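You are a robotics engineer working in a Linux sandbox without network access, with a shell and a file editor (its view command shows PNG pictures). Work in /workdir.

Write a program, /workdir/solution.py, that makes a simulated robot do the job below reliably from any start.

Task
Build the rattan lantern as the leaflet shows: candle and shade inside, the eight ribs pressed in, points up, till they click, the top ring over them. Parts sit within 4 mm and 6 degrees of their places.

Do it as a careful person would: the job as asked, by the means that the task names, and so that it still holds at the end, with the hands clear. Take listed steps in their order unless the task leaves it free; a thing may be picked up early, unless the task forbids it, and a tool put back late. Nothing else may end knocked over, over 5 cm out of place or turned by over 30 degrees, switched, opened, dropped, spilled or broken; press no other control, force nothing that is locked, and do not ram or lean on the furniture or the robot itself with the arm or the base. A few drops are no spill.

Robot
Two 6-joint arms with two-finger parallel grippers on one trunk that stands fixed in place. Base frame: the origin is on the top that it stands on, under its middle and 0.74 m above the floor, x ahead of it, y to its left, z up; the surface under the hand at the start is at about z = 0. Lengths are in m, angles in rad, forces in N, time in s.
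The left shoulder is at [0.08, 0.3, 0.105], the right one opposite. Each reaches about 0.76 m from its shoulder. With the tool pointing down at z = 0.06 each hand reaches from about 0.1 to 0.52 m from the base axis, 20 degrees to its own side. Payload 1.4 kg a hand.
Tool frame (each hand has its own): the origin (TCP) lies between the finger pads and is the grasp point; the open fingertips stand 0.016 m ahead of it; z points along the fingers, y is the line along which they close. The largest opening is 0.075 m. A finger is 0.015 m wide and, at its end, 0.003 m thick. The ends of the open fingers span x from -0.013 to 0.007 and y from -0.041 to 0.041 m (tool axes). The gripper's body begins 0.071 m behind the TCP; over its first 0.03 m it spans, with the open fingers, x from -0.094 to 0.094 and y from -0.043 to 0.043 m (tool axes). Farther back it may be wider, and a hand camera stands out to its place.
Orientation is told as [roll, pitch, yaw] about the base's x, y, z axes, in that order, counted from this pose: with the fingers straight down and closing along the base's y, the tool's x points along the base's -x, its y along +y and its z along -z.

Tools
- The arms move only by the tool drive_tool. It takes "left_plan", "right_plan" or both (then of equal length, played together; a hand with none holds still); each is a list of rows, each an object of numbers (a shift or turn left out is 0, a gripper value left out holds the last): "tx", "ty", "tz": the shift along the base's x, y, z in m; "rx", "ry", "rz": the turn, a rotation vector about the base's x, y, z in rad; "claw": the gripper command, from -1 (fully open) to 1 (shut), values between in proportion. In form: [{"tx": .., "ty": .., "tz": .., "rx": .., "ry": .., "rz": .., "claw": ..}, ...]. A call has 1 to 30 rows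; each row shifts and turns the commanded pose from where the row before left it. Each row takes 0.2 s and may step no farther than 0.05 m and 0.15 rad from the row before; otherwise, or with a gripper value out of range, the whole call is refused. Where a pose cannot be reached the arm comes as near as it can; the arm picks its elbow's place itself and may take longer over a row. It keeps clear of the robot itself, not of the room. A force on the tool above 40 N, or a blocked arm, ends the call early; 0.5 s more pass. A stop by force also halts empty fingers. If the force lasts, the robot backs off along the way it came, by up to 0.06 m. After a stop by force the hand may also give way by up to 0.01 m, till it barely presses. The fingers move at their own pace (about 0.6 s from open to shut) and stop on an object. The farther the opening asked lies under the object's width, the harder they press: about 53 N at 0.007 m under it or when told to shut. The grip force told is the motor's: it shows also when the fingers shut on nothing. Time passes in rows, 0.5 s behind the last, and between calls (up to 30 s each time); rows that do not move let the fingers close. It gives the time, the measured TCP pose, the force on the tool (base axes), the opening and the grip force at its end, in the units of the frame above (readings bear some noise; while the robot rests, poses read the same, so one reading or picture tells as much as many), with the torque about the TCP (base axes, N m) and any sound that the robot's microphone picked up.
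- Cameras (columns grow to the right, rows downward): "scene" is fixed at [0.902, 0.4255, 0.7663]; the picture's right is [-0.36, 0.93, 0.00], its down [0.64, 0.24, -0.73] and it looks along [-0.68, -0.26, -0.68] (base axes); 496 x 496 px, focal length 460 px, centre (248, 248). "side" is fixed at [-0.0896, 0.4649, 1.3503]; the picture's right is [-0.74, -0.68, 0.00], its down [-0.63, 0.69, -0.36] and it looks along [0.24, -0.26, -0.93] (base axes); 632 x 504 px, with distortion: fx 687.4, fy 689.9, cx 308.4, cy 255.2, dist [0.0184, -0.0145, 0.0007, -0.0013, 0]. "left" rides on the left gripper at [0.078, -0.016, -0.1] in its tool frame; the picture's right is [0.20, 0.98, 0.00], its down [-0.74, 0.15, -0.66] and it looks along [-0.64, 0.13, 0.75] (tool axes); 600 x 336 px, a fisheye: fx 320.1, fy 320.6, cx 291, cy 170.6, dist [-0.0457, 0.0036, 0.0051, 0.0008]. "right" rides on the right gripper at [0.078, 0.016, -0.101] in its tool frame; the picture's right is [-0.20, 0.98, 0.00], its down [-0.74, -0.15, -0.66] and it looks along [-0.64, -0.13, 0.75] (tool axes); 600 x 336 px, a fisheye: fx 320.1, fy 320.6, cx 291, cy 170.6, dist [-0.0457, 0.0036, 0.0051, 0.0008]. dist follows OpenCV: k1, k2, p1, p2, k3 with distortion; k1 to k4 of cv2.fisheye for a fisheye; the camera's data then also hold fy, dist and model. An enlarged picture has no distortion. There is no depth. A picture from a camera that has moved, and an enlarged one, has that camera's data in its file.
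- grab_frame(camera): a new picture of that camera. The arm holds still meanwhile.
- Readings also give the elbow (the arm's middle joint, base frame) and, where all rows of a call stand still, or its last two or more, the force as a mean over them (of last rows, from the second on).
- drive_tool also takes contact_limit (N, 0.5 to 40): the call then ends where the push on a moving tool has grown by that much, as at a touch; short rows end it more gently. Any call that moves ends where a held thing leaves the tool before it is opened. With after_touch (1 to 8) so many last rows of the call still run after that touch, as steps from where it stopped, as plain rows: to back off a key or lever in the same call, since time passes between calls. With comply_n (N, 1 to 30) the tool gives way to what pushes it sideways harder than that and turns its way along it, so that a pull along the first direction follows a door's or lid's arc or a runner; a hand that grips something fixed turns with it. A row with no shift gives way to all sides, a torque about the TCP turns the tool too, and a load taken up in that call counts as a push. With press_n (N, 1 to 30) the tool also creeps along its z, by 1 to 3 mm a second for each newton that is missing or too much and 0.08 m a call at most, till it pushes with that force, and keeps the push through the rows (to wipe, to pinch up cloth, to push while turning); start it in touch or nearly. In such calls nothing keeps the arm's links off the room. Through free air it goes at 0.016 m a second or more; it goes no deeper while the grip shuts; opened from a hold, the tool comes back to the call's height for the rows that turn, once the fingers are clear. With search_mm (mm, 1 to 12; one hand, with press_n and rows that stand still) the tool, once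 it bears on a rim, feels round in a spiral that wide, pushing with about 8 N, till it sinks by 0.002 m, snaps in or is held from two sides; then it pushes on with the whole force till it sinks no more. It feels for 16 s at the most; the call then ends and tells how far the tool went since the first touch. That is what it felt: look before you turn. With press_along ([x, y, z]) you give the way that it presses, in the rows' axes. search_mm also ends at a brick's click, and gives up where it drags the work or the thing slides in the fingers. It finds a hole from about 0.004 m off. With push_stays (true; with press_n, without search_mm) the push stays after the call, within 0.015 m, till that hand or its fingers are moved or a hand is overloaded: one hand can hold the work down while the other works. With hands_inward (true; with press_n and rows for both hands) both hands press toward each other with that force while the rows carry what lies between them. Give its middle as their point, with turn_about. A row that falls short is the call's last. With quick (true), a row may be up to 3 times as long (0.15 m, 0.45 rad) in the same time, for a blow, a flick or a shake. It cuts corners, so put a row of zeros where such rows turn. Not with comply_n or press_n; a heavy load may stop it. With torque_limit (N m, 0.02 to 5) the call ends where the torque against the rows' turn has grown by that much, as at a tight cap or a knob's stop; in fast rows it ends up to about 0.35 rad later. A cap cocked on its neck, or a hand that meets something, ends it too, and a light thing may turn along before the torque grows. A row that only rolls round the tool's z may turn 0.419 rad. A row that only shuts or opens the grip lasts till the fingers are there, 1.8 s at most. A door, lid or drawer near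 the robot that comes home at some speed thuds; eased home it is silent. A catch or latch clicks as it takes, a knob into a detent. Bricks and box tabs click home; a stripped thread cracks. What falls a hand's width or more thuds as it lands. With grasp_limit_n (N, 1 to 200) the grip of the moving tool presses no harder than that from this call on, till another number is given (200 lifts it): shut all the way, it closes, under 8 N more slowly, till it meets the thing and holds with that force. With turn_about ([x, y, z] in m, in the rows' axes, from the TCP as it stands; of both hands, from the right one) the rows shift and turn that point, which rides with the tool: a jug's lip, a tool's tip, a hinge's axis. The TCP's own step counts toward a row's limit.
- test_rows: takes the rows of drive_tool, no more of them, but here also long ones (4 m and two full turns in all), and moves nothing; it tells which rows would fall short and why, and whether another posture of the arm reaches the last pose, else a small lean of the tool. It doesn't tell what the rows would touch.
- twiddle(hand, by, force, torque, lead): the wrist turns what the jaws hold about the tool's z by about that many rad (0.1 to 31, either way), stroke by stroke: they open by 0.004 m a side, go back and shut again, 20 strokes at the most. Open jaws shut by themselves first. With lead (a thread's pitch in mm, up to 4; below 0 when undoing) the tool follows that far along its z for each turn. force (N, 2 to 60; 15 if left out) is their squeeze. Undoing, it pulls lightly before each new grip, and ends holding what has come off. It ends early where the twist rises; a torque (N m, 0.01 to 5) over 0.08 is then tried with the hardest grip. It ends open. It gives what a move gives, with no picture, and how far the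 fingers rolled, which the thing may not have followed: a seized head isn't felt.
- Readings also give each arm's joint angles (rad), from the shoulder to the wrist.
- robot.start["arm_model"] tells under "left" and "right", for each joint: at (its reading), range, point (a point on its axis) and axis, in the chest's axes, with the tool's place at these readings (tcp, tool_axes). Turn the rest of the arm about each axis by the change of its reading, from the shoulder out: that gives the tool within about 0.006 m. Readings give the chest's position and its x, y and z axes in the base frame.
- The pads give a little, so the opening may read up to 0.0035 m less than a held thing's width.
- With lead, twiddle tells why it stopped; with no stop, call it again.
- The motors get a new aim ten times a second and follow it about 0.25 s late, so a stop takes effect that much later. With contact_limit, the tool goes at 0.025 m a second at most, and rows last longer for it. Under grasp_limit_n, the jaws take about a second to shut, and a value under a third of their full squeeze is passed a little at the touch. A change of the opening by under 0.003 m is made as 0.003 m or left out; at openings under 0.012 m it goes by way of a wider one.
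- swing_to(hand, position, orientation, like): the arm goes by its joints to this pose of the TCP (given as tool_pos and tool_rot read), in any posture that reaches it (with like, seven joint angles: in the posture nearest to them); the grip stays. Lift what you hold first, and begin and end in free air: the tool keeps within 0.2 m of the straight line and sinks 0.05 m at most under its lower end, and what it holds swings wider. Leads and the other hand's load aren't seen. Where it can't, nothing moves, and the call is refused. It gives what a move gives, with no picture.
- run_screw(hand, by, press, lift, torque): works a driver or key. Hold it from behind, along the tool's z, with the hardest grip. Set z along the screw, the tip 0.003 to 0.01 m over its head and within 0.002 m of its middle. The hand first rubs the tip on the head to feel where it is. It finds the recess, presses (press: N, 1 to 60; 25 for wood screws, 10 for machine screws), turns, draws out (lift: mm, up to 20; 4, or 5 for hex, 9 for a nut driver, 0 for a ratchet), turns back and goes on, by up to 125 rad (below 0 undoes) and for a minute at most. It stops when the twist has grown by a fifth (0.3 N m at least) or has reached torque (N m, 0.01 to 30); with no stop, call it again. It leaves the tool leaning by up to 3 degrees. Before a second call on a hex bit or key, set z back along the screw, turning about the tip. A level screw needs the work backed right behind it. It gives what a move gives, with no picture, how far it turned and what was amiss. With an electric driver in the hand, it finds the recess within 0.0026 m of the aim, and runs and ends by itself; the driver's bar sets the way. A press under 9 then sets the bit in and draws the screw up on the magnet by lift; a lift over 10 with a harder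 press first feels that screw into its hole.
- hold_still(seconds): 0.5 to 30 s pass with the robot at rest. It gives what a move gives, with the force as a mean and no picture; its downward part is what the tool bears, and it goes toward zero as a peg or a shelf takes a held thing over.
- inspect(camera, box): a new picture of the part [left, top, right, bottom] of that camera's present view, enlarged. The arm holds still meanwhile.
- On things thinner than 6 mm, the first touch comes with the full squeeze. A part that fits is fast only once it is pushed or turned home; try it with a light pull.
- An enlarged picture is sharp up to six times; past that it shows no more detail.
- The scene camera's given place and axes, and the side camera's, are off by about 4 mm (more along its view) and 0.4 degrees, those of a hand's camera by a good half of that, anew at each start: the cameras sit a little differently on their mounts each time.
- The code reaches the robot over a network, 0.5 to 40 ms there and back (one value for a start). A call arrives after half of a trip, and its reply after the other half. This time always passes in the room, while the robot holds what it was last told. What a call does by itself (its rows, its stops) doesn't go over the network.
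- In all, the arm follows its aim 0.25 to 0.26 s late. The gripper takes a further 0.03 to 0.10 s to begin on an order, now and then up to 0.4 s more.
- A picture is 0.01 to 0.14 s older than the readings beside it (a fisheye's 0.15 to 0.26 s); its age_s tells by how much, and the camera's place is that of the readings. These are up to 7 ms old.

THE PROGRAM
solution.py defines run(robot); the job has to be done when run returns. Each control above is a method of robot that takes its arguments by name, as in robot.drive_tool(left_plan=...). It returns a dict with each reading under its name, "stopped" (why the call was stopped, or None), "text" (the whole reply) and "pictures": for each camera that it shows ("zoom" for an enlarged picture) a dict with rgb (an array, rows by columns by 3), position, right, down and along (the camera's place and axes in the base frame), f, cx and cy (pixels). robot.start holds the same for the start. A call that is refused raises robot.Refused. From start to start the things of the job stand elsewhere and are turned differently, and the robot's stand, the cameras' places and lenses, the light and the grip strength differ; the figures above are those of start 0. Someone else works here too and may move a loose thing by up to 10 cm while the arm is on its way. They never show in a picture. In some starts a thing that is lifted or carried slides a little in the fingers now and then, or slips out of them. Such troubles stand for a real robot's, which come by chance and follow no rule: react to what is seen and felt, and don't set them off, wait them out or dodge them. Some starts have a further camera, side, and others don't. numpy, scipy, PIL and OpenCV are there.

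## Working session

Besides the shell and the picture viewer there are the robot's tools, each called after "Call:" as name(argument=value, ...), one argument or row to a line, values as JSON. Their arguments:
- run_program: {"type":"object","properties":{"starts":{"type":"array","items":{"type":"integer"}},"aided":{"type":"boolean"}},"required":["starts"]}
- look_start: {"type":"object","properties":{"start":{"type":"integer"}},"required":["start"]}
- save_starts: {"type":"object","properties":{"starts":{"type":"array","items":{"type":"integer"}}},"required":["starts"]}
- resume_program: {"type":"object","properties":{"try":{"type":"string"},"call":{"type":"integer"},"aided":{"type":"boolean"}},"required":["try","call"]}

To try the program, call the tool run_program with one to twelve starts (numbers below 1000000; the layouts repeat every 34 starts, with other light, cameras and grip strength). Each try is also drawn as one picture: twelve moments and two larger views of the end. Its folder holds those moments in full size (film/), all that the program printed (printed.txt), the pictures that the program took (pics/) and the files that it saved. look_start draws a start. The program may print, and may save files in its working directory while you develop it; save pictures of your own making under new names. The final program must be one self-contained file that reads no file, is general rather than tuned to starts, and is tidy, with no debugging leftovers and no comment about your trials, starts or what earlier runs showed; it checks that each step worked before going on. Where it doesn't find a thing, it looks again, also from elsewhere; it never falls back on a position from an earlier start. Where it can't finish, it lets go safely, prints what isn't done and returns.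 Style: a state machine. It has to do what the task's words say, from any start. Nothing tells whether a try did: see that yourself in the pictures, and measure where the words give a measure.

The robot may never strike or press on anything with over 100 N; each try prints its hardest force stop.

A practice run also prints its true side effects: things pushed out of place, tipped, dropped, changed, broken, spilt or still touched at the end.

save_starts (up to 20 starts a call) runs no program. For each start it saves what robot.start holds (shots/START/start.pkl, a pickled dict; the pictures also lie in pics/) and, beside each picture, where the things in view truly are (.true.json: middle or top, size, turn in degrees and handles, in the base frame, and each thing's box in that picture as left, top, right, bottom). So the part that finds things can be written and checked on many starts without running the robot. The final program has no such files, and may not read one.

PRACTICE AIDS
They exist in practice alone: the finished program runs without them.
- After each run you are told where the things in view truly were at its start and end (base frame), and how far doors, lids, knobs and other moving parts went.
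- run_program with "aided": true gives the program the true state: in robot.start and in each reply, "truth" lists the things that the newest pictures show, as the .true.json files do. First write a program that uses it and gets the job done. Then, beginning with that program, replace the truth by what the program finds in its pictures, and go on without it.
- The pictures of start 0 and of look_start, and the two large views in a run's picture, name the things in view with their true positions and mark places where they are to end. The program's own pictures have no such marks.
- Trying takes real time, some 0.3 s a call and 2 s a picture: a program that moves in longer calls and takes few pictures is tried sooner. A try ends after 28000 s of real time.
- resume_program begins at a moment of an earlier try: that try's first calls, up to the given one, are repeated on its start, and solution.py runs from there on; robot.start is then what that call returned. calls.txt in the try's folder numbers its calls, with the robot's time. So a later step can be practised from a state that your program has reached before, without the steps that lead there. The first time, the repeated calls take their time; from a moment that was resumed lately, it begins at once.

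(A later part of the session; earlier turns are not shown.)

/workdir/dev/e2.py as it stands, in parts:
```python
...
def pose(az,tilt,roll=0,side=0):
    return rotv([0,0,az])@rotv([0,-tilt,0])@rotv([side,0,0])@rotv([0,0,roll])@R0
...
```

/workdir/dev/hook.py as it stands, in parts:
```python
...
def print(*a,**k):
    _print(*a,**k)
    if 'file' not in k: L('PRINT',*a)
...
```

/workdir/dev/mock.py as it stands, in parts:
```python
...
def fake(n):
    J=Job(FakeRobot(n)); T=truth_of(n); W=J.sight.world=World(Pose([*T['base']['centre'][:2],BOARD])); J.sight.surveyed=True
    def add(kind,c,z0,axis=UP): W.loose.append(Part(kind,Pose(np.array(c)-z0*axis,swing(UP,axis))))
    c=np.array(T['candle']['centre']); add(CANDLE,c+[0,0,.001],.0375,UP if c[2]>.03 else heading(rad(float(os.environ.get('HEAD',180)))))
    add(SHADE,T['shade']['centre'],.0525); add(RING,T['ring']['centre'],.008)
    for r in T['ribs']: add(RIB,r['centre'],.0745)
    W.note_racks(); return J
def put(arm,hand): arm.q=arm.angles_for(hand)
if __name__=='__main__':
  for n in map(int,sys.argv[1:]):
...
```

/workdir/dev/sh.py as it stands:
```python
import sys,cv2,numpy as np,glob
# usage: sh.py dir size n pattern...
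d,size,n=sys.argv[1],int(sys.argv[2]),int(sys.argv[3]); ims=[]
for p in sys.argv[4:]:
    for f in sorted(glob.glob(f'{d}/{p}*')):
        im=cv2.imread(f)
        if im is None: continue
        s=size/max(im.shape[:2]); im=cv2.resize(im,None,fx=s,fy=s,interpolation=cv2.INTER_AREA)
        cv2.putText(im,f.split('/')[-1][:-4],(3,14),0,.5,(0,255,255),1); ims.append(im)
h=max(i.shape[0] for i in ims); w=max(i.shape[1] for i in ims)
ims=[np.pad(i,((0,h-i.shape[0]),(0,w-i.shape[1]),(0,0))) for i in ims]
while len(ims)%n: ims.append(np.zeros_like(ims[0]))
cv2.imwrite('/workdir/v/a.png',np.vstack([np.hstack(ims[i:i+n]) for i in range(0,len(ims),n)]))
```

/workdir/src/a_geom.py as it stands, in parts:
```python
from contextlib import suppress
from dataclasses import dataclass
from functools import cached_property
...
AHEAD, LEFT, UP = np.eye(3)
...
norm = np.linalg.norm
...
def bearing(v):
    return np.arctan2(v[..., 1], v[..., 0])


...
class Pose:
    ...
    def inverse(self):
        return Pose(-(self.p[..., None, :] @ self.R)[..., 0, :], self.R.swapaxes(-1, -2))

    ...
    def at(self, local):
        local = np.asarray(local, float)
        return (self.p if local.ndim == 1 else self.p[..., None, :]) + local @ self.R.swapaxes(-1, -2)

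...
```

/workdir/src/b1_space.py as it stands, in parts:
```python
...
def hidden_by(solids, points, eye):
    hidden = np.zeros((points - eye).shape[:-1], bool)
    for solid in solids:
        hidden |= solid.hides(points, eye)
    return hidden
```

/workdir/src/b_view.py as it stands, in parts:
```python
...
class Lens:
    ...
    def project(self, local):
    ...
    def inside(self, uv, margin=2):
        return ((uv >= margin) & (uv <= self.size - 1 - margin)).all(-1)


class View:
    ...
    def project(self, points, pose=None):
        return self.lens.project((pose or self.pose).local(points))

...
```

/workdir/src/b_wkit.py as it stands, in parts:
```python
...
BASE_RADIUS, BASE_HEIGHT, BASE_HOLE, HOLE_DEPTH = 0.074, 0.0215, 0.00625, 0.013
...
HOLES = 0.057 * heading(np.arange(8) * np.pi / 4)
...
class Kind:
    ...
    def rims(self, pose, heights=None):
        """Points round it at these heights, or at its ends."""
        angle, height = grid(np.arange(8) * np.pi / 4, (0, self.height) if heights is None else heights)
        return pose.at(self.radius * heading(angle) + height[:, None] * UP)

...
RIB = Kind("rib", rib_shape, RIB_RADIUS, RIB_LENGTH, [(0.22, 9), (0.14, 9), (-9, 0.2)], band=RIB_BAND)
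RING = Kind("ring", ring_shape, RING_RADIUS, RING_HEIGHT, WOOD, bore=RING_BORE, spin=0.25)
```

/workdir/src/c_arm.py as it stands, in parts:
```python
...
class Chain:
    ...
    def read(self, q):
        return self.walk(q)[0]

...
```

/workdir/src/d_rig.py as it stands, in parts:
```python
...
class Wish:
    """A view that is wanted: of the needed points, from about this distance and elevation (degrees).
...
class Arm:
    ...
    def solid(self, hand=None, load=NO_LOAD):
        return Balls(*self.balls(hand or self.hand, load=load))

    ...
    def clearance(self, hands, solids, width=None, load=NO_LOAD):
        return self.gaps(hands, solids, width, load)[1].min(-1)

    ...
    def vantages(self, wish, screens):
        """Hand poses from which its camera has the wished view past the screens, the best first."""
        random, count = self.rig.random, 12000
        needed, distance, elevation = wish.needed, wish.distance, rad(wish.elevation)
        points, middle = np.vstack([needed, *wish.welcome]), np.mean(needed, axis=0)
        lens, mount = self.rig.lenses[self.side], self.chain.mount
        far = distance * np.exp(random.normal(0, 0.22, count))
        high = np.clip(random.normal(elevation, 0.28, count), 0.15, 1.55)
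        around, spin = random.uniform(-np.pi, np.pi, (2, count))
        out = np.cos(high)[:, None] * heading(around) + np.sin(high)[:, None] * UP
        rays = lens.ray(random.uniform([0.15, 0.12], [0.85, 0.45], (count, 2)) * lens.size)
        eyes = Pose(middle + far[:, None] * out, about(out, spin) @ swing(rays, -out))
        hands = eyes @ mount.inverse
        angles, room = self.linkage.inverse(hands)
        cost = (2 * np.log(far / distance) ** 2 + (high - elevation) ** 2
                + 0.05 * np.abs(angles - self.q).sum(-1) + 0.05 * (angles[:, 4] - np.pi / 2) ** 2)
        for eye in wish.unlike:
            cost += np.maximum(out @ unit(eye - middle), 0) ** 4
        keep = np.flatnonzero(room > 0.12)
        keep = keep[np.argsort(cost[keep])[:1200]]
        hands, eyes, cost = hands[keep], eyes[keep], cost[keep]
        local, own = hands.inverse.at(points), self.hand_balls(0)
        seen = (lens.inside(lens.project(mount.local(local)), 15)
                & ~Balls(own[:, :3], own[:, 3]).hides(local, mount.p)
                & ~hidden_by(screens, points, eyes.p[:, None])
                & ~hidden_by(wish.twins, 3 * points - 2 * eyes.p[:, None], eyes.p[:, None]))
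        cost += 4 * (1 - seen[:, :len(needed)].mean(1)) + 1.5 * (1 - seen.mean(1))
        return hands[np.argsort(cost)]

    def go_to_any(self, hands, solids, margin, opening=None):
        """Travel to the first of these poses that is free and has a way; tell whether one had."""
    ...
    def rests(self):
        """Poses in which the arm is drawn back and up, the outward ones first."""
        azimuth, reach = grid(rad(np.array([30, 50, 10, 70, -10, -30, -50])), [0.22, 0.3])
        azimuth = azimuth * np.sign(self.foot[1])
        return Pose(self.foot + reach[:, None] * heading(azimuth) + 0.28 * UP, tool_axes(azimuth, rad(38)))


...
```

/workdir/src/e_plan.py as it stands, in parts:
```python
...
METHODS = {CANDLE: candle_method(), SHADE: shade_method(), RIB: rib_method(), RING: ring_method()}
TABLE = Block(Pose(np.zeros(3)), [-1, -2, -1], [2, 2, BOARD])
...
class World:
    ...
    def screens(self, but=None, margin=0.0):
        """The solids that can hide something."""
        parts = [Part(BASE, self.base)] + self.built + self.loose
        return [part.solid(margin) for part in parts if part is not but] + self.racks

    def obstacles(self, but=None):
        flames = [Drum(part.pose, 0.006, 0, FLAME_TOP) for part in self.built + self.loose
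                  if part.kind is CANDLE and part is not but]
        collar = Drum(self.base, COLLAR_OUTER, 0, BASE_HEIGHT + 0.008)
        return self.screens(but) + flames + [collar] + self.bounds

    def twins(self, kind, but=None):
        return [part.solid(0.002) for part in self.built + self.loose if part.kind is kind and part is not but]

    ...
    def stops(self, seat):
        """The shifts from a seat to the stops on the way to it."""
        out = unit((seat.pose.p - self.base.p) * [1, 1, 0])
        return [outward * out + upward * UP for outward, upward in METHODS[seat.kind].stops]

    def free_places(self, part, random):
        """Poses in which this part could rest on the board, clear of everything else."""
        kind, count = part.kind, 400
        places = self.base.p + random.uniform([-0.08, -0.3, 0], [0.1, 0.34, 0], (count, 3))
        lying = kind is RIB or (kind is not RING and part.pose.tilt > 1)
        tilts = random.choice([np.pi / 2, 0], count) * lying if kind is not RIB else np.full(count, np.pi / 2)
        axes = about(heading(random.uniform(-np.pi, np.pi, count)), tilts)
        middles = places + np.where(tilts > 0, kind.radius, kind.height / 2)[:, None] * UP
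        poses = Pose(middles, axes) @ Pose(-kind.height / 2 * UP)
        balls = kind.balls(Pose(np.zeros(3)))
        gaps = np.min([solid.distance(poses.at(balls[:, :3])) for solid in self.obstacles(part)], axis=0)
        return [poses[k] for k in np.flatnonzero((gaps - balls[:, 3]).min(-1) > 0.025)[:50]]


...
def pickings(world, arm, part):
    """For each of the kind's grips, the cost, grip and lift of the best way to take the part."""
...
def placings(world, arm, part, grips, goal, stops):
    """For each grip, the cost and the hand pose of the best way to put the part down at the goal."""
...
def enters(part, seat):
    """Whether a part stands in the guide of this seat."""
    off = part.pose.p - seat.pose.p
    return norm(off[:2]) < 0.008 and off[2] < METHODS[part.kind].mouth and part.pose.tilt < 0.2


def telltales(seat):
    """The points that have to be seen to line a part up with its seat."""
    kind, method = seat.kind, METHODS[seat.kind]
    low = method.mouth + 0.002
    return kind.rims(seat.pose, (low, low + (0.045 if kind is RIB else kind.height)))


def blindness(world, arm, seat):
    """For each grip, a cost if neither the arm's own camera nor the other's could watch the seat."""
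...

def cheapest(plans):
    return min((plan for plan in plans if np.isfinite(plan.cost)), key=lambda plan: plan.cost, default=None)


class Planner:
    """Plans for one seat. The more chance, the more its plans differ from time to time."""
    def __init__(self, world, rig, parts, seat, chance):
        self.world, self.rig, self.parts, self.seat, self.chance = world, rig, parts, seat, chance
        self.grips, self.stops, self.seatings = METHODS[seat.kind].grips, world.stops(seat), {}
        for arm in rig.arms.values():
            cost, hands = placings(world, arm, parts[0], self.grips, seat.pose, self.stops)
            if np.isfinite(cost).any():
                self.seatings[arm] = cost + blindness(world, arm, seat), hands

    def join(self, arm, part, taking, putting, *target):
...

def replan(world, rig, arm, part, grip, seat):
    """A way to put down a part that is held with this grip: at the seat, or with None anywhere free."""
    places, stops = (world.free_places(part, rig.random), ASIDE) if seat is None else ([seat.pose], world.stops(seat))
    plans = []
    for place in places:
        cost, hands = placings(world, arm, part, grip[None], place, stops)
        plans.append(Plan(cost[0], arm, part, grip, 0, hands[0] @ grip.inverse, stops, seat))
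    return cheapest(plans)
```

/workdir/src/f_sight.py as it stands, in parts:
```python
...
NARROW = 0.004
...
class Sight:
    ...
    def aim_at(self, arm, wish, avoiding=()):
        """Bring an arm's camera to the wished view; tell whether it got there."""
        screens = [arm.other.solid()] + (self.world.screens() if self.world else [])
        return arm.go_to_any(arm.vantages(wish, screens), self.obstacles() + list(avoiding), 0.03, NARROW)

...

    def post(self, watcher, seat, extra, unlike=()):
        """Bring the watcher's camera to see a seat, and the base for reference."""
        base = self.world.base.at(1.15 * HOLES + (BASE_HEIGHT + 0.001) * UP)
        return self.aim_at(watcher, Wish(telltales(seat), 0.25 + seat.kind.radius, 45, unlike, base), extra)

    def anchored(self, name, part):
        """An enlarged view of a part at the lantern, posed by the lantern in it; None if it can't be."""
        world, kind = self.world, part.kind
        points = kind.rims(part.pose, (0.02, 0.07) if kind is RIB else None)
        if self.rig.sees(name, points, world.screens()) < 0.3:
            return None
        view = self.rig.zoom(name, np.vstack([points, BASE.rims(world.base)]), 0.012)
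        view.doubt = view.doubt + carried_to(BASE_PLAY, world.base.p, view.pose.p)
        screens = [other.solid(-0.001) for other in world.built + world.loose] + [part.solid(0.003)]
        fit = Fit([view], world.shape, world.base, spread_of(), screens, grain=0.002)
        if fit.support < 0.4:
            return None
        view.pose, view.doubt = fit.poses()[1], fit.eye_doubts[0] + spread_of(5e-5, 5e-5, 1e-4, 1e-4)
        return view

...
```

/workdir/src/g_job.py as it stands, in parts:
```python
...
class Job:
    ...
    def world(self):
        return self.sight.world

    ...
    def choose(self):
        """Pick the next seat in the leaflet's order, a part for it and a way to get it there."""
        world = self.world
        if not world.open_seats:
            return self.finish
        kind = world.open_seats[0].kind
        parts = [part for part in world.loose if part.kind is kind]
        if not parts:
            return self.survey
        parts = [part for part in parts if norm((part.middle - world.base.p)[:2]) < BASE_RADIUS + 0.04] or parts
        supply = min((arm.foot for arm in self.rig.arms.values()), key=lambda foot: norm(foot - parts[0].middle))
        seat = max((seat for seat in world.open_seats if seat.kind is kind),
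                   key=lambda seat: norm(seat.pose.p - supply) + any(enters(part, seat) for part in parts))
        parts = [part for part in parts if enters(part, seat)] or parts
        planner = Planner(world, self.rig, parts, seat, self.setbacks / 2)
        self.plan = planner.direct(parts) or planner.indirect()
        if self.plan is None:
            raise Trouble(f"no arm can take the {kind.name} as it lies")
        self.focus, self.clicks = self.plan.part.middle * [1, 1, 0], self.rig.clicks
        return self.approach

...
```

View /workdir/runs/019_start35/film.png

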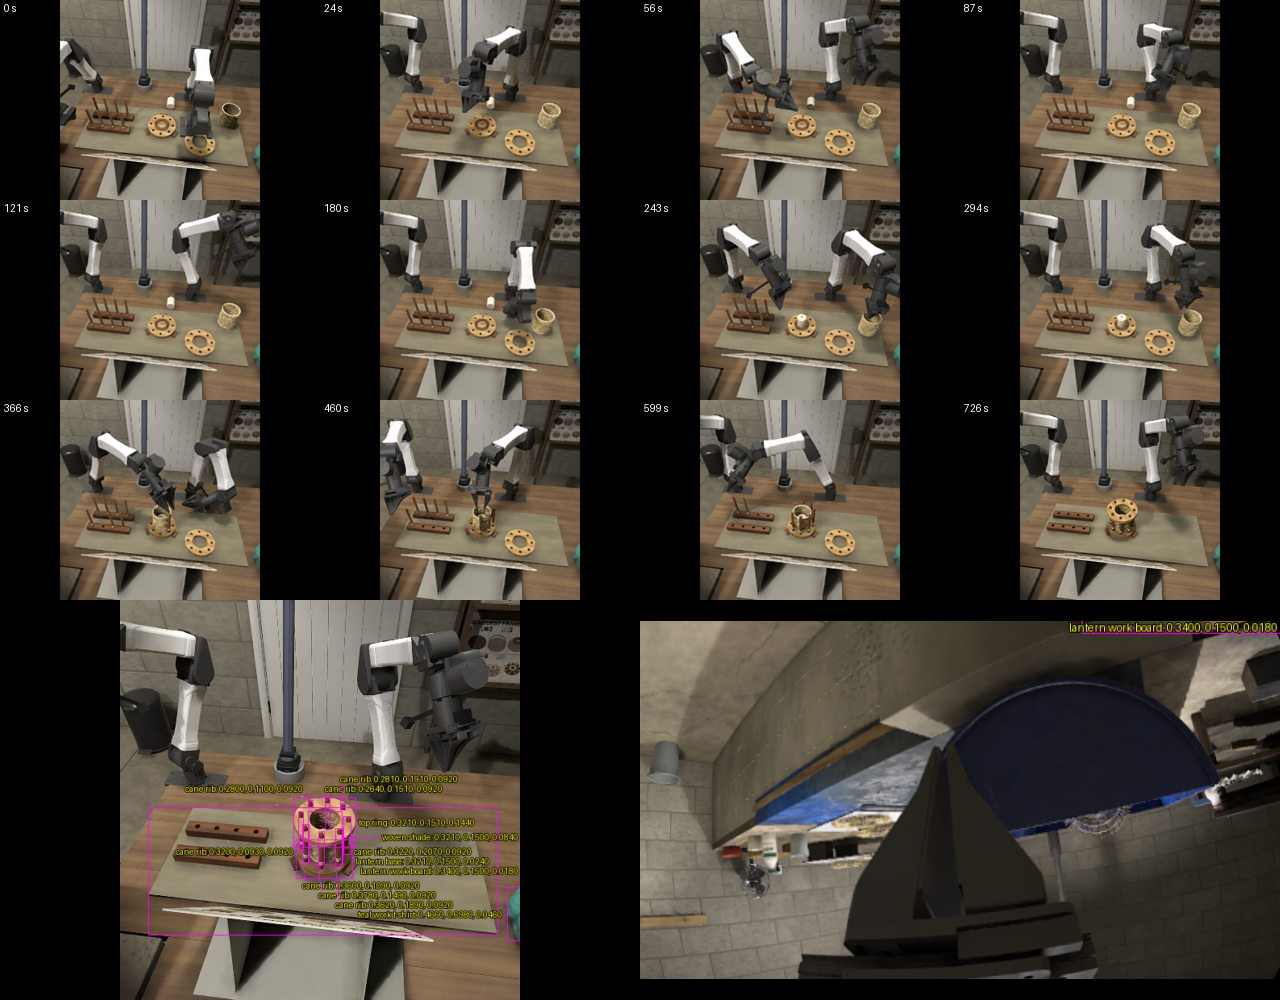

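```bash
cd /workdir && awk '{print $1":"$2}' runs/019_start35/calls.txt | sed -n '40,76p' | tr '\n' ' '; echo; grep -E "c(4[4-9]|5[0-9]|6[0-9]|7[0-4])\]" runs/019_start35/log.txt | grep -E " tr | mv |STATE" | cut -c1-90; ls runs/019_start35/film; ls runs/019_start35/pics | grep png | sed -n '18,36p' | tr '\n' ' '
```

```text
40:98.2 41:98.2 42:104.8 43:105.8 44:105.8 45:109.6 46:109.6 47:113.0 48:113.0 49:117.2 50:117.2 51:121.4 52:127.0 53:127.0 54:132.5 55:132.6 56:136.9 57:136.9 58:139.7 59:139.7 60:145.3 61:145.3 62:145.4 63:180.1 64:180.1 65:184.5 66:184.5 67:186.2 68:187.3 69:188.8 70:190.7 71:192.8 72:195.0 73:195.9 74:197.2 75:200.9 76:201.0 
[  44 c45]    tr l True to [361.2, 570.5, 357.0] err [-1.1, 0.6, -0.2]
[  45 c47]    tr l True to [275.7, 312.3, 273.1] err [-1.2, 0.8, -0.8]
[  47 c49]    tr l True to [165.3, 675.2, 259.0] err [-1.1, 0.7, -0.1]
[  49 c51]    tr l True to [135.1, 506.8, 280.0] err [0.0, -0.2, -0.3]
[  50 c52]    tr r True to [374.2, -180.5, 339.0] err [-0.6, -0.7, -0.9]
[  53 c54]    tr r True to [90.5, -83.9, 259.1] err [0.9, -0.3, 0.2]
[  54 c55]    tr r False to [243.8, 62.0, 253.2] err [-152.4, -146.1, 6.2]
[  55 c56]    tr r True to [356.1, -58.1, 253.3] err [0.0, -1.2, -0.5]
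[  56 c58]    tr r True to [212.7, 166.2, 308.6] err [0.5, -0.9, 1.8]
[  58 c60]    tr r True to [250.4, -409.9, 280.0] err [0.8, -0.9, 1.0]
[  90 c62] STATE choose 
[  91 c62] STATE approach candle left w3.8
[  98 c63]    tr l True to [185.9, 302.2, 59.3] err [-0.7, -0.4, -0.4]
[ 100 c65]    tr l True to [134.3, 186.2, 99.0] err [-0.2, 0.1, 0.5]
[ 101 c66] STATE grasp candle left w74.9
[ 102 c67]    mv l err [-2.0, -0.6, -0.0] lag [-7.0, 2.4, -1.7, -1.4, 0.4, -8.0] F [-0.4, 
[ 102 c68]    mv l err [-0.7, 0.2, 0.9] lag [-7.0, 2.4, -1.7, -1.4, 0.4, -8.0] F [-0.3, -0
[ 103 c70]    mv l err [2.0, 0.2, -1.3] lag [0.8, -2.8, -2.6, 3.5, 2.3, 0.9] F [-0.2, 0.2,
[ 103 c70] STATE carry candle left w44.2
[ 105 c71]    tr l True to [256.5, 299.9, 82.9] err [-1.2, -0.2, -1.3]
[ 105 c71] STATE lay_aside candle left w44.2
[ 106 c72]    mv l err [-1.5, 0.3, 0.2] lag [0.0, 0.0, 0.0, 0.0, 0.0, 0.0] F [-0.3, 0.3, -
[ 106 c74]    mv l err [-0.6, 0.2, -1.2] lag [1.5, -0.7, -3.2, 1.9, 0.5, 1.4] F [-0.1, -0.
[ 106 c74] STATE choose 
[ 106 c74] STATE approach candle left w62.1
00_0s.png
01_24s.png
02_56s.png
03_87s.png
04_121s.png
05_180s.png
06_243s.png
07_294s.png
08_366s.png
09_460s.png
10_599s.png
11_726s.png
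041_left.png 043_left.png 048_left.png 052_left.png 054_left.png 058_left.png 060_left.png 063_left.png 065_left.png 069_right.png 072_right.png 074_right.png 077_right.png 079_scene.png 080_side.png 083_zoom.png 085_zoom.png 097_zoom.png 099_zoom.png 
```

```bash
cd /workdir && awk '/c296\]/,/c318\]/' runs/019_start46/log.txt | cut -c1-170 | head -60
```

```text
[ 322 c296]    mv r err [3.0, -1.0, 7.1] lag [1.8, -3.0, 3.3, -0.3, 3.5, 6.1] F [-1.0, 1.1, 9.7]  part rtz [5.1, -4.5, 12.2]
[ 323 c297]    mv r err [1.1, 0.0, 0.9] lag [0.1, -5.7, 6.5, -1.1, -2.9, 4.1] F [-0.3, -0.4, -0.3] 
[ 324 c298]    f206 shape 0.83 le145/174 eye 1.9 15.7
[ 324 c298]    f207 rib 0.00 le0/0 at [365.9, -186.4, 35.4] d [0.0, 0.0, 0.0] tilt [-0.3, 0.3] sd [4.2, 4.3, 1.2, 31.2]
[ 324 c298]    f208 rib 0.00 le0/0 at [365.9, -186.4, 35.4] d [0.0, 0.0, 0.0] tilt [-0.3, 0.3] sd [11.7, 11.7, 6.5, 101.4]
[ 327 c299]    tr l True to [362.6, -48.2, 233.5] err [2.2, 0.3, -1.4]
[ 327 c300]    f209 shape 0.81 le140/172 eye 5.1 15.9
[ 328 c300]    f210 rib 0.00 le0/0 le0/0 at [365.9, -186.4, 35.4] d [0.0, 0.0, 0.0] tilt [-0.3, 0.3] sd [4.2, 4.3, 1.2, 31.2]
[ 328 c300]    f211 rib 0.00 le0/0 le0/0 at [365.9, -186.4, 35.4] d [0.0, 0.0, 0.0] tilt [-0.3, 0.3] sd [11.7, 11.7, 6.5, 101.4]
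[ 330 c301]    tr l True to [376.0, -37.1, 137.3] err [1.9, 1.1, 0.9]
[ 330 c301]    f212 rib 0.00 le0/0 le0/0 at [365.9, -186.4, 35.4] d [0.0, 0.0, 0.0] tilt [-0.3, 0.3] sd [4.2, 4.3, 1.2, 31.2]
[ 330 c301]    f213 rib 0.00 le0/0 le0/0 at [365.9, -186.4, 35.4] d [0.0, 0.0, 0.0] tilt [-0.3, 0.3] sd [11.7, 11.7, 6.5, 101.4]
[ 330 c301] PRINT insert: the rib in the hand is not made out
[ 330 c301] STATE recover rib right w10.6
[ 330 c302]    mv r err [-0.5, -0.2, -0.0] lag [0.1, -2.3, 2.9, 1.1, -2.6, 1.8] F [-0.8, -0.4, -0.4] 
[ 331 c302] STATE carry rib right w10.6
[ 331 c303]    tr r True to [377.4, -202.2, 190.5] err [1.6, 0.1, 1.3]
[ 333 c304]    tr l True to [395.5, -35.7, 226.3] err [1.7, -0.9, -0.7]
[ 333 c304] STATE align rib right w10.6
[ 333 c305]    f214 shape 0.86 sc143/167 eye 8.4 10.6
[ 334 c306]    f215 shape 0.00 ri0/0 eye 0.0 0.0
[ 334 c306]    f216 rib 0.53 sc16/16 at [382.4, -205.1, 56.8] d [1.7, -4.2, 0.0] tilt [-0.1, 1.4] sd [5.4, 6.0, 3.2, 42.4]
[ 336 c307]    tr l True to [360.3, -6.7, 139.0] err [1.3, -0.5, 0.6]
[ 337 c308]    f217 shape 0.75 le99/132 eye 3.4 10.1
[ 337 c308]    f218 rib 0.48 sc15/19 le9/32 at [387.7, -211.3, 61.7] d [6.9, -10.4, 4.9] tilt [-2.0, 4.0] sd [0.3, 1.1, 0.8, 17.3]
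[ 337 c308]   miss rtz [1.1, -0.1, 1.3] turn 4.4
[ 337 c309]    mv r err [1.8, 0.9, 0.8] lag [-2.5, -7.9, 9.3, -4.2, -4.8, -1.1] F [1.1, 0.5, 1.3] 
[ 338 c310]    f219 shape 0.92 sc88/96 eye 7.3 9.8
[ 339 c311]    f220 shape 0.00 ri0/0 eye 0.0 0.0
[ 339 c312]    f221 shape 0.80 le106/132 eye 3.7 15.1
[ 340 c312]    f222 rib 0.52 sc16/16 le2/20 at [381.7, -201.4, 56.2] d [0.3, -0.3, -0.1] tilt [0.0, 0.2] sd [0.4, 0.8, 0.8, 12.1]
[ 340 c312]   miss rtz [1.6, -0.5, 0.8] turn 0.2
[ 341 c313]    mv r err [5.2, -3.0, 3.4] lag [1.3, -9.3, 13.0, 5.2, -18.8, 3.1] F [0.9, -0.2, 1.5] 
[ 342 c314]    f223 shape 0.80 le102/127 eye 3.6 15.9
[ 342 c314]    f224 rib 0.00 le0/0 at [368.7, -189.0, 38.4] d [-3.5, 1.1, 0.4] tilt [-0.2, -0.5] sd [0.7, 1.0, 0.9, 12.5]
[ 342 c314]    f225 rib 0.00 le0/0 at [369.3, -177.0, 37.0] d [-2.9, 13.1, -1.0] tilt [1.0, 3.0] sd [8.1, 8.3, 6.3, 83.8]
[ 344 c315]    tr l True to [373.8, -29.3, 150.3] err [1.2, -0.5, 0.0]
[ 344 c315]    f226 rib 0.00 le0/0 at [368.7, -189.0, 38.4] d [-3.5, 1.1, 0.4] tilt [-0.2, -0.5] sd [0.7, 1.0, 0.9, 12.5]
[ 344 c315]    f227 rib 0.00 le0/0 at [369.3, -177.0, 37.0] d [-2.9, 13.1, -1.0] tilt [1.0, 3.0] sd [8.1, 8.3, 6.3, 83.8]
[ 346 c316]    tr l True to [454.5, -93.4, 217.6] err [0.9, -0.1, -0.2]
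[ 347 c317]    f228 shape 0.77 le121/157 eye 1.9 15.5
[ 347 c317]    f229 rib 0.04 le2/17 le0/51 at [371.9, -190.2, 38.1] d [-0.2, -0.1, 0.0] tilt [-1.3, 0.8] sd [0.5, 1.0, 0.9, 11.3]
[ 347 c317]    f230 rib 0.26 le0/0 le7/27 at [363.5, -183.9, 38.0] d [-8.6, 6.2, -0.1] tilt [-0.8, -0.1] sd [2.7, 4.5, 4.1, 40.0]
[ 347 c317] PRINT align: the rib in the hand is not made out
[ 347 c317] STATE recover rib right w10.6
[ 348 c318]    mv r err [-0.5, 0.4, -0.6] lag [2.7, -7.6, 10.5, 7.1, -13.4, 5.5] F [0.1, -0.6, -1.1] 
```

```bash
cd /workdir && python3 dev/sh.py runs/019_start46 400 4 f207 f210_rib_1 f216 f218_rib_1 f222_rib_1 f224 f229_rib_1 f230_rib_1
```

```text
(no output)
```

View /workdir/v/a.png

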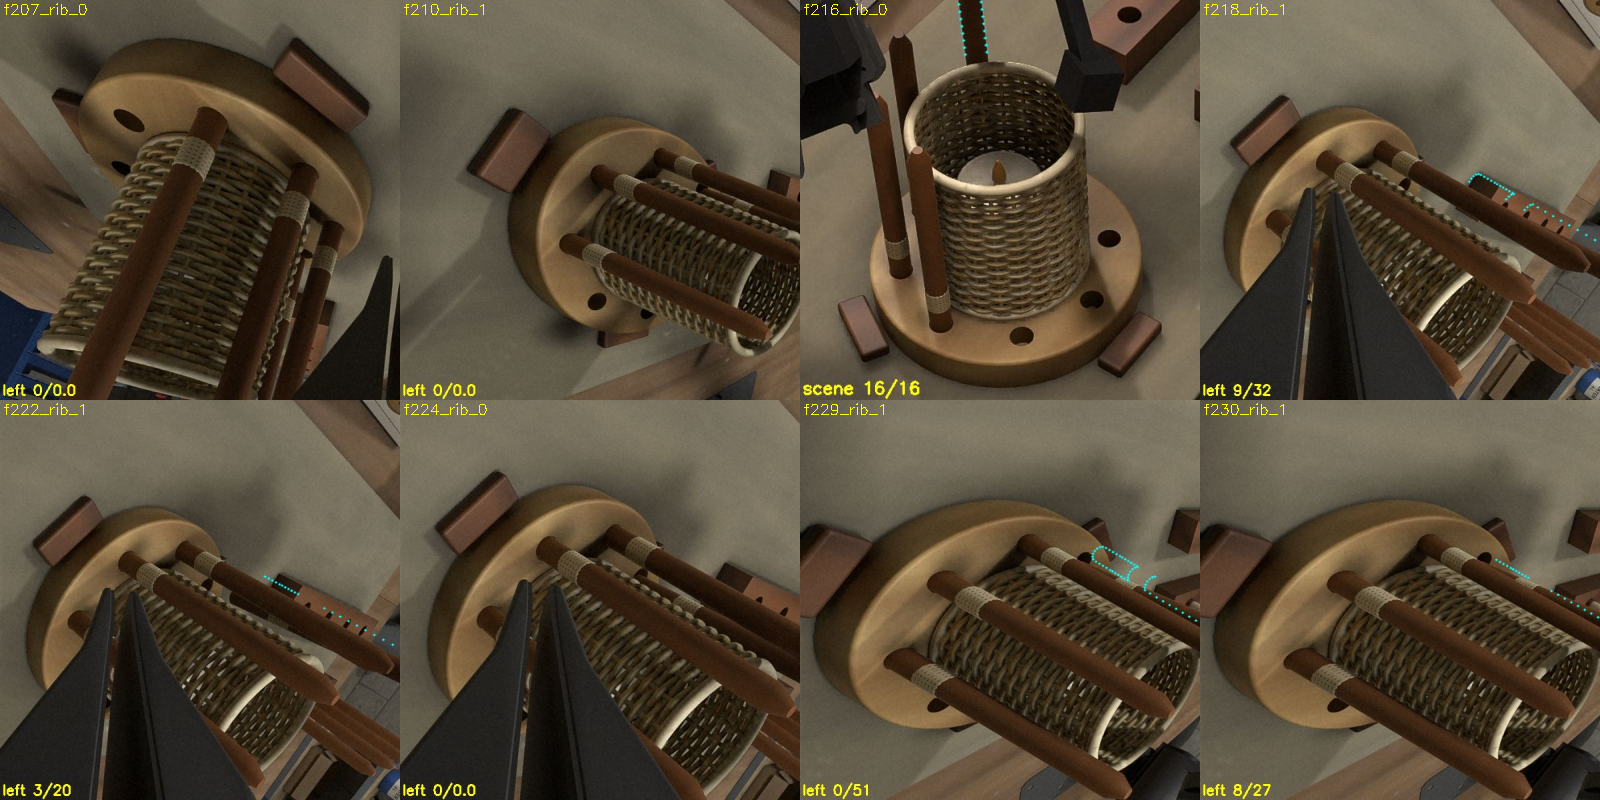

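```bash
cd /workdir && python3 - <<'E'
def sub(f,a,b):
    s=open(f).read(); assert s.count(a)==1,(f,a,s.count(a))
    open(f,'w').write(s.replace(a,b))
f='src/d_rig.py'
sub(f,'''        """Hand poses from which its camera has the wished view past the screens, the best first."""''',
'''        """Hand poses for the wished view past the screens, the best first, and how much each misses."""''')
sub(f,'''        cost += 4 * (1 - seen[:, :len(needed)].mean(1)) + 1.5 * (1 - seen.mean(1))
        return hands[np.argsort(cost)]
''','''        missed = 1 - seen[:, :len(needed)].mean(1)
        order = np.argsort(cost + 4 * missed + 1.5 * (1 - seen.mean(1)))
        return hands[order], missed[order]
''')
f='src/f_sight.py'
sub(f,'''        return arm.go_to_any(arm.vantages(wish, screens), self.obstacles() + list(avoiding), 0.03, NARROW)''',
'''        return arm.go_to_any(arm.vantages(wish, screens)[0], self.obstacles() + list(avoiding), 0.03, NARROW)''')
s=open(f).read(); i=s.index('    def post('); j=s.index('    def anchored(')
s=s[:i]+'''    def post(self, watcher, seat, avoiding, unlike=()):
        return self.aim_at(watcher, self.world.wish_for(seat, unlike), avoiding)

'''+s[j:]
open(f,'w').write(s)
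f='src/e_plan.py'
sub(f,'''    def free_places(''','''    def wish_for(self, seat, unlike=()):
        """The view that is needed to line a part up with its seat, with the base for reference."""
        kind, low = seat.kind, METHODS[seat.kind].mouth + 0.002
        points = kind.rims(seat.pose, (low, low + (0.045 if kind is RIB else kind.height)))
        base = self.base.at(1.15 * HOLES + (BASE_HEIGHT + 0.001) * UP)
        return Wish(points, 0.25 + kind.radius, 45, unlike, base, self.twins(kind))

    def free_places(''')
s=open(f).read(); i=s.index('def telltales('); j=s.index('def cheapest(')
s=s[:i]+'''def blindness(world, arm, seat, hand):
    """For each grip, a cost if neither the other arm's camera nor the arm's own could watch the seat."""
    wish, worker, watcher = world.wish_for(seat), arm.solid(hand), arm.other
    hands, missed = watcher.vantages(wish, world.screens() + [worker])
    free = watcher.clearance(hands[:360], world.obstacles() + [TABLE, worker], 0) > 0.035
    hidden = np.r_[missed[:360][free], [1] * 3][:3].mean()
    foot = (METHODS[RIB].grips @ arm.chain.mount).inverse.p
    lens = arm.rig.lenses[arm.side]
    sheltered = hidden_by(world.screens(), wish.needed, (hand @ arm.chain.mount).p).mean()
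    return 5 * hidden * np.where(lens.inside(lens.project(foot), 10), 0.3 + 0.7 * sheltered, 1)


'''+s[j:]
open(f,'w').write(s)
sub(f,'''                self.seatings[arm] = cost + blindness(world, arm, seat), hands
''','''                if seat.kind is RIB:
                    cost = cost + blindness(world, arm, seat, hands[cost.argmin()])
                self.seatings[arm] = cost, hands
''')
E
cat > dev/t14.py <<'E'
exec(open('/workdir/dev/mock.py').read().split("if __name__")[0])
import copy
for n in map(int,sys.argv[1:]):
    J=fake(n); W=J.world; print('==',n)
    for a in J.rig.arms.values(): put(a,a.rests()[0])
    for s in W.open_seats[:2]: W.built.append(s)
    W.loose=[p for p in W.loose if p.kind in(RIB,RING)]; seats=W.open_seats[2:10]
    print('pick',{a.side:np.round([pickings(W,a,p)[0].min() for p in W.loose if p.kind is RIB],1).tolist() for a in J.rig.arms.values()})
    for s in seats:
        out=f'{np.degrees(bearing(s.pose.p-W.base.p)):5.0f}'
        for last in 0,1:
            W2=copy.copy(W); W2.built=W.built+[o for o in seats if o is not s and last]
            for a in J.rig.arms.values():
                c,h=placings(W2,a,s,METHODS[RIB].grips,s.pose,W.stops(s)); c=c+METHODS[RIB].costs
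                if np.isfinite(c).any():
                    b=blindness(W2,a,s,h[c.argmin()]); k=(c+b).argmin()
                    out+=f'  {a.side[0]} c{c[k]:.1f} b{b[k]:.1f}/{b.max():.1f} ln{180-np.degrees(METHODS[RIB].grips[k].tilt):.0f}'
                else: out+=f'  {a.side[0]} {"-":18s}'
            out+=' |'
        print(out)
E
time python3 dev/t14.py 9 12 26
```

```text
== 9
pick {'left': [0.4, 0.5, 0.7, 0.9, 0.5, 0.8, 1.0, 1.5], 'right': [0.6, 0.6, 0.5, 0.7, 0.5, 0.5, 0.5, 0.5]}
    0  l c0.9 b0.0/0.0 ln45  r c1.4 b0.0/0.0 ln59 |  l c1.1 b0.0/0.0 ln31  r c2.1 b0.0/0.0 ln66 |
   45  l c1.5 b2.9/2.9 ln45  r c1.0 b0.0/0.0 ln59 |  l c1.6 b4.6/4.6 ln38  r c1.5 b0.0/0.0 ln52 |
   90  l c2.2 b0.0/0.0 ln66  r c1.0 b0.0/0.0 ln59 |  l c3.6 b1.0/3.4 ln10  r c1.8 b0.0/0.0 ln52 |
  135  l c1.6 b0.0/0.0 ln45  r c1.6 b0.0/0.0 ln66 |  l c1.6 b0.1/0.1 ln45  r c1.9 b0.0/0.0 ln66 |
  180  l c1.7 b0.0/0.0 ln45  r c2.1 b0.0/0.0 ln66 |  l c1.7 b0.0/0.0 ln45  r c2.2 b0.0/0.0 ln66 |
 -135  l c2.2 b0.0/0.0 ln52  r c1.5 b0.0/0.0 ln45 |  l c2.4 b0.0/0.0 ln66  r c1.5 b0.4/0.4 ln45 |
  -90  l c1.3 b0.0/0.0 ln38  r c1.6 b0.0/0.0 ln38 |  l c1.3 b0.0/0.0 ln38  r c1.6 b0.8/0.8 ln38 |
  -45  l c0.9 b0.0/0.0 ln52  r c2.1 b0.0/0.0 ln66 |  l c1.0 b0.0/0.0 ln38  r c2.3 b0.8/0.8 ln66 |
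== 12
pick {'left': [1.8, inf, inf, inf, 2.2, inf, inf, inf], 'right': [0.7, 0.9, 0.6, 0.6, 0.5, 0.5, 0.5, 0.5]}
    0  l c1.4 b0.0/0.0 ln59  r c0.9 b0.0/0.0 ln45 |  l c2.1 b0.0/0.0 ln66  r c1.0 b0.0/0.0 ln38 |
   45  l c2.1 b0.8/0.8 ln66  r c0.9 b0.0/0.0 ln52 |  l c2.3 b0.8/0.8 ln66  r c1.0 b0.0/0.0 ln38 |
   90  l c1.5 b0.0/0.0 ln45  r c1.3 b0.0/0.0 ln38 |  l c1.5 b1.8/1.8 ln45  r c1.3 b0.0/0.0 ln38 |
  135  l c1.5 b0.0/0.0 ln45  r c2.2 b0.0/0.0 ln52 |  l c1.5 b3.8/3.8 ln45  r c2.4 b0.0/0.0 ln66 |
  180  l c2.1 b0.0/0.0 ln66  r c1.7 b0.0/0.0 ln45 |  l c2.2 b3.4/3.4 ln66  r c1.7 b0.0/0.0 ln45 |
 -135  l c1.6 b0.0/0.0 ln66  r c1.7 b0.0/0.0 ln38 |  l c1.9 b0.0/0.0 ln66  r c1.7 b0.0/0.0 ln38 |
  -90  l c1.0 b0.0/0.0 ln59  r c2.2 b0.0/0.0 ln66 |  l c2.0 b0.0/0.0 ln52  r c3.6 b1.1/3.5 ln10 |
  -45  l c1.0 b0.0/0.0 ln59  r c1.5 b1.6/1.6 ln45 |  l c1.6 b0.0/0.0 ln52  r c1.6 b3.5/3.5 ln38 |
== 26
pick {'left': [0.4, 0.5, 0.6, 0.8, 0.4, 0.6, 0.8, 1.1], 'right': [0.6, 0.7, 0.7, 1.3, 0.6, 0.5, 0.5, 0.5]}
    0  l c1.0 b0.0/0.0 ln45  r c1.5 b0.0/0.0 ln59 |  l c1.1 b0.2/0.2 ln31  r c2.0 b0.0/0.0 ln66 |
   45  l c1.7 b2.5/2.5 ln45  r c0.9 b0.0/0.0 ln59 |  l c1.8 b4.2/4.2 ln38  r c1.4 b0.0/0.0 ln52 |
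   90  l c2.4 b1.6/1.6 ln66  r c0.9 b0.0/0.0 ln59 |  l c2.4 b3.9/3.9 ln66  r c1.7 b0.0/0.0 ln52 |
  135  l c2.6 b0.0/0.0 ln31  r c1.5 b0.0/0.0 ln66 |  l c2.6 b2.6/2.6 ln31  r c1.9 b0.0/0.0 ln66 |
  180  l c2.1 b0.0/0.0 ln38  r c2.1 b0.0/0.0 ln66 |  l c2.1 b1.8/1.8 ln38  r c2.3 b5.0/5.0 ln59 |
 -135  l c2.1 b0.0/0.0 ln52  r c1.6 b0.0/0.0 ln45 |  l c2.3 b0.0/0.0 ln66  r c1.6 b5.0/5.0 ln45 |
  -90  l c1.2 b0.0/0.0 ln38  r c1.6 b0.0/0.0 ln38 |  l c1.3 b0.0/0.0 ln38  r c1.6 b3.1/3.1 ln38 |
  -45  l c0.9 b0.0/0.0 ln52  r c2.1 b0.0/0.0 ln66 |  l c1.0 b0.0/0.0 ln38  r c2.2 b2.1/2.1 ln66 |
real	0m40.746s
user	0m38.751s
sys	0m1.707s
```

```bash
cd /workdir && python3 - <<'E'
def sub(f,a,b):
    s=open(f).read(); assert s.count(a)==1,(f,a,s.count(a))
    open(f,'w').write(s.replace(a,b))
f='src/e_plan.py'
sub(f,'''def replan(''','''def rank_seats(world, rig):
    """Put those of the ribs' seats first that would be much harder to fill with the others filled."""
    seats, ribs = ([one for one in some if one.kind is RIB] for some in (world.open_seats, world.loose))
    supply = {arm: np.mean([min(pickings(world, arm, rib)[0].min(), 5) for rib in ribs])
              for arm in rig.arms.values()}

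    def effort(seat, filled):
        later = copy(world)
        later.built = world.built + [other for other in filled if other is not seat]
        seatings = Planner(later, rig, ribs, seat, 0).seatings
        return min([(cost + METHODS[RIB].costs).min() + supply[arm] for arm, (cost, _) in seatings.items()] + [20])

    foot = min(supply, key=supply.get).foot
    world.open_seats[:len(seats)] = sorted(
        seats, key=lambda seat: effort(seat, []) - effort(seat, seats) - 3 * norm(seat.pose.p - foot))


def replan(''')
sub('src/a_geom.py','from dataclasses import dataclass','from copy import copy\nfrom dataclasses import dataclass')
f='src/g_job.py'
s=open(f).read(); i=s.index('        supply = min('); j=s.index('        parts = [part for part in parts if enters')
s=s[:i]+'''        if kind is RIB and not any(part.kind is RIB for part in world.built) and not self.setbacks:
            rank_seats(world, self.rig)
        seat = max((seat for seat in world.open_seats if seat.kind is kind),
                   key=lambda seat: any(enters(part, seat) for part in parts))
'''+s[j:]
open(f,'w').write(s)
E
ls runs/019_start46/st_5[5-9]*; awk '/c557\]/,/c586\]/' runs/019_start46/log.txt | grep -E "mv |miss|STATE|!!| ring [01]" | cut -c1-180; time N=11 python3 dev/mock.py 9 12 26 | grep -E "==|rib" | cut -c1-120
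```

```text
runs/019_start46/st_550_insert.pkl
runs/019_start46/st_557_choose.pkl
runs/019_start46/st_566_carry.pkl
runs/019_start46/st_568_align.pkl
runs/019_start46/st_577_insert.pkl
runs/019_start46/st_584_choose.pkl
[ 599 c557]    mv r err [0.2, 0.6, -0.9] lag [1.1, -9.4, -0.5, 9.2, 4.5, 3.8] F [-0.4, 0.2, -0.9] 
[ 599 c557] STATE check rib right w27.8
[ 599 c557] STATE choose 
[ 599 c557] STATE approach ring right w27.8
[ 603 c560]    f413 ring 0.74 ri137/185 at [367.1, 121.8, 7.5] d [-1.5, -1.1, -1.1] tilt [0.4, -0.3] sd [0.4, 0.4, 0.4, 2.2]
[ 603 c560]    f414 ring 0.74 ri137/185 at [367.1, 121.9, 7.5] d [-1.6, -1.0, -1.1] tilt [0.5, -0.3] sd [0.5, 0.4, 0.4, 2.2]
[ 605 c562]    f415 ring 0.80 ri139/174 at [367.9, 119.8, 9.8] d [0.8, -2.0, 2.3] tilt [0.3, -0.4] sd [0.4, 0.4, 0.4, 2.0]
[ 605 c562]    f416 ring 0.80 ri139/174 at [367.9, 119.8, 9.8] d [0.8, -2.0, 2.3] tilt [0.3, -0.4] sd [0.4, 0.4, 0.4, 2.1]
[ 605 c562] STATE grasp ring right w57.6
[ 605 c563]    mv r err [1.6, 0.0, 1.4] lag [1.7, -4.2, 11.2, -9.0, -0.4, 0.3] F [-1.9, -2.1, -0.7] 
[ 606 c564]    mv r err [1.4, 0.6, -0.6] lag [1.7, -4.2, 11.2, -9.0, -0.4, 0.3] F [-1.0, -1.2, 0.4] 
[ 608 c566]    mv r err [0.3, 1.5, -4.4] lag [1.7, -14.9, 18.5, -12.1, 3.5, 4.6] F [-0.9, -1.4, -1.4] 
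[ 608 c566] STATE carry ring right w37.8
[ 613 c568] STATE align ring right w37.8
[ 617 c572]    f421 ring 0.71 sc53/67 ri113/162 le128/161 si61/108 at [331.8, -140.4, 183.7] d [6.1, 3.6, -0.4] tilt [0.6, 1.0] sd [0.2, 0.3, 0.2, 1.7]
[ 617 c572]   miss rtz [2.5, 0.3, -2.4] turn 5.3
[ 618 c573]    mv r err [1.9, 0.2, -1.1] lag [-0.1, -13.8, 12.3, -9.0, -1.7, 0.3] F [0.5, 0.2, 0.4] 
[ 622 c577]    f426 ring 0.58 sc60/86 ri64/162 le119/168 si59/103 at [324.7, -145.3, 170.2] d [-0.6, 0.2, -0.3] tilt [0.8, 0.4] sd [0.2, 0.2, 0.2, 1.6]
[ 622 c577]   miss rtz [1.4, -0.8, -1.0] turn 0.9
[ 622 c577] STATE insert ring right w37.8
[ 624 c578]    !! right pop, pop, pop None [0.4, -1.0, 1.3] 
[ 624 c578]    mv r err [0.9, 1.9, -0.2] lag [-0.1, -13.8, 12.3, -9.0, -1.7, 0.3] F [0.4, -1.0, 1.3]  part rtz [1.6, 1.1, 0.2]
[ 624 c578] STATE release ring right w37.8
[ 625 c579]    !! right snap, snap, snap None [0.4, -0.4, 0.1] 
[ 625 c580]    mv r err [1.5, 1.2, -0.7] lag [-1.2, -13.0, 7.7, 0.0, -0.6, -0.1] F [-1.2, -0.9, -1.1] 
[ 625 c580] STATE check ring right w53.8
[ 629 c584]    f431 ring 0.69 sc48/65 le98/135 si35/64 at [324.8, -145.0, 135.9] d [1.1, 0.5, 0.4] tilt [0.1, 0.1] sd [0.2, 0.3, 0.2, 1.8]
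[ 629 c584] STATE choose 
[ 629 c584] STATE finish ring right w53.8
== 9
rib   r c1.2 from [ 0.05 -0.3 ] hole   90 lean 59 lift 0.12 q5,6 [8. 5.] [-29. -19.] gap 19 14 vias 2 t 15.5 0.5 
rib   r c1.1 from [ 0.05 -0.24] hole   45 lean 59 lift 0.12 q5,6 [4. 3.] [9. 6.] gap 18 13 vias 1 t 1.2 0.1 
rib   l c1.0 from [-0.04 -0.19] hole    0 lean 52 lift 0.12 q5,6 [-4. -3.] [27. 24.] gap 32 13 vias 0 t 1.3 0.0 
rib   l c1.7 from [-0.04 -0.24] hole  135 lean 45 lift 0.12 q5,6 [0. 0.] [-15. -15.] gap 33 8 vias 1 t 1.0 0.3 
rib   l c1.0 from [ 0.05 -0.19] hole  -45 lean 52 lift 0.12 q5,6 [-2. -2.] [-9. -7.] gap 43 12 vias 0 t 1.0 0.0 
rib   l c2.1 from [-0.04 -0.3 ] hole  180 lean 45 lift 0.08 q5,6 [11. 12.] [34. 43.] gap 30 9 vias 0 t 1.2 0.0 
rib   l c1.6 from [-0.04 -0.36] hole  -90 lean 59 lift 0.12 q5,6 [-4. -3.] [-15. -10.] gap 57 9 vias 1 t 0.9 0.1 
rib   r c2.1 from [ 0.05 -0.36] hole -135 lean 45 lift 0.12 q5,6 [-3. -3.] [10. 10.] gap 64 8 vias 0 t 0.8 0.0 
== 12
rib   r c1.7 from [ 0.05 -0.19] hole  -45 lean 45 lift 0.12 q5,6 [3. 3.] [40. 56.] gap 27 11 vias 0 t 14.6 0.0 
rib   r c2.5 from [ 0.05 -0.25] hole  -90 lean 59 lift 0.12 q5,6 [-10.  -6.] [-1. -0.] gap 22 5 vias 0 t 1.0 0.0 
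rib   r c1.1 from [ 0.05 -0.3 ] hole   45 lean 52 lift 0.12 q5,6 [-7. -5.] [-9. -7.] gap 17 12 vias 0 t 0.9 0.0 
rib   r c1.1 from [ 0.05 -0.36] hole    0 lean 52 lift 0.12 q5,6 [-15. -12.] [27. 24.] gap 17 13 vias 0 t 0.9 0.0 
rib   l c2.4 from [-0.04 -0.19] hole  135 lean 80 lift 0.12 q5,6 [1. 0.] [18.  3.] gap 33 13 vias 1 t 0.9 0.6 
rib   r c1.6 from [-0.04 -0.36] hole   90 lean 38 lift 0.12 q5,6 [-17. -23.] [-33. -56.] gap 20 12 vias 2 t 0.9 0.9 
rib   r c2.0 from [-0.04 -0.25] hole  180 lean 45 lift 0.12 q5,6 [18. 19.] [34. 43.] gap 28 9 vias 2 t 0.8 0.2 
rib   r c1.9 from [-0.04 -0.3 ] hole -135 lean 38 lift 0.12 q5,6 [5. 7.] [-11. -15.] gap 60 8 vias 0 t 0.7 0.0 
== 26
rib   r c1.1 from [ 0.05 -0.3 ] hole   90 lean 59 lift 0.12 q5,6 [14.  9.] [-24. -16.] gap 19 14 vias 2 t 14.8 0.5 
rib   r c1.1 from [ 0.05 -0.24] hole   45 lean 59 lift 0.12 q5,6 [11.  7.] [14.  9.] gap 18 13 vias 1 t 1.0 0.1 
rib   l c1.1 from [ 0.05 -0.19] hole    0 lean 52 lift 0.12 q5,6 [3. 2.] [33. 30.] gap 28 13 vias 0 t 1.1 0.0 
rib   r c1.8 from [ 0.05 -0.36] hole -135 lean 45 lift 0.12 q5,6 [10. 11.] [15. 16.] gap 32 8 vias 0 t 0.9 0.0 
rib   r c1.9 from [-0.04 -0.3 ] hole  135 lean 52 lift 0.12 q5,6 [28. 25.] [-36. -34.] gap 19 10 vias 2 t 0.9 0.1 
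rib   l c1.0 from [-0.04 -0.19] hole  -45 lean 52 lift 0.12 q5,6 [3. 2.] [-3. -3.] gap 32 12 vias 0 t 0.8 0.0 
rib   l c1.5 from [-0.04 -0.24] hole  -90 lean 38 lift 0.12 q5,6 [-3. -4.] [-26. -38.] gap 74 11 vias 0 t 0.7 0.0 
rib   l c2.6 from [-0.04 -0.36] hole  180 lean 55 lift 0.12 q5,6 [1. 1.] [39. 35.] gap 53 10 vias 0 t 0.7 0.0 
real	1m10.527s
user	1m7.364s
sys	0m2.603s
```

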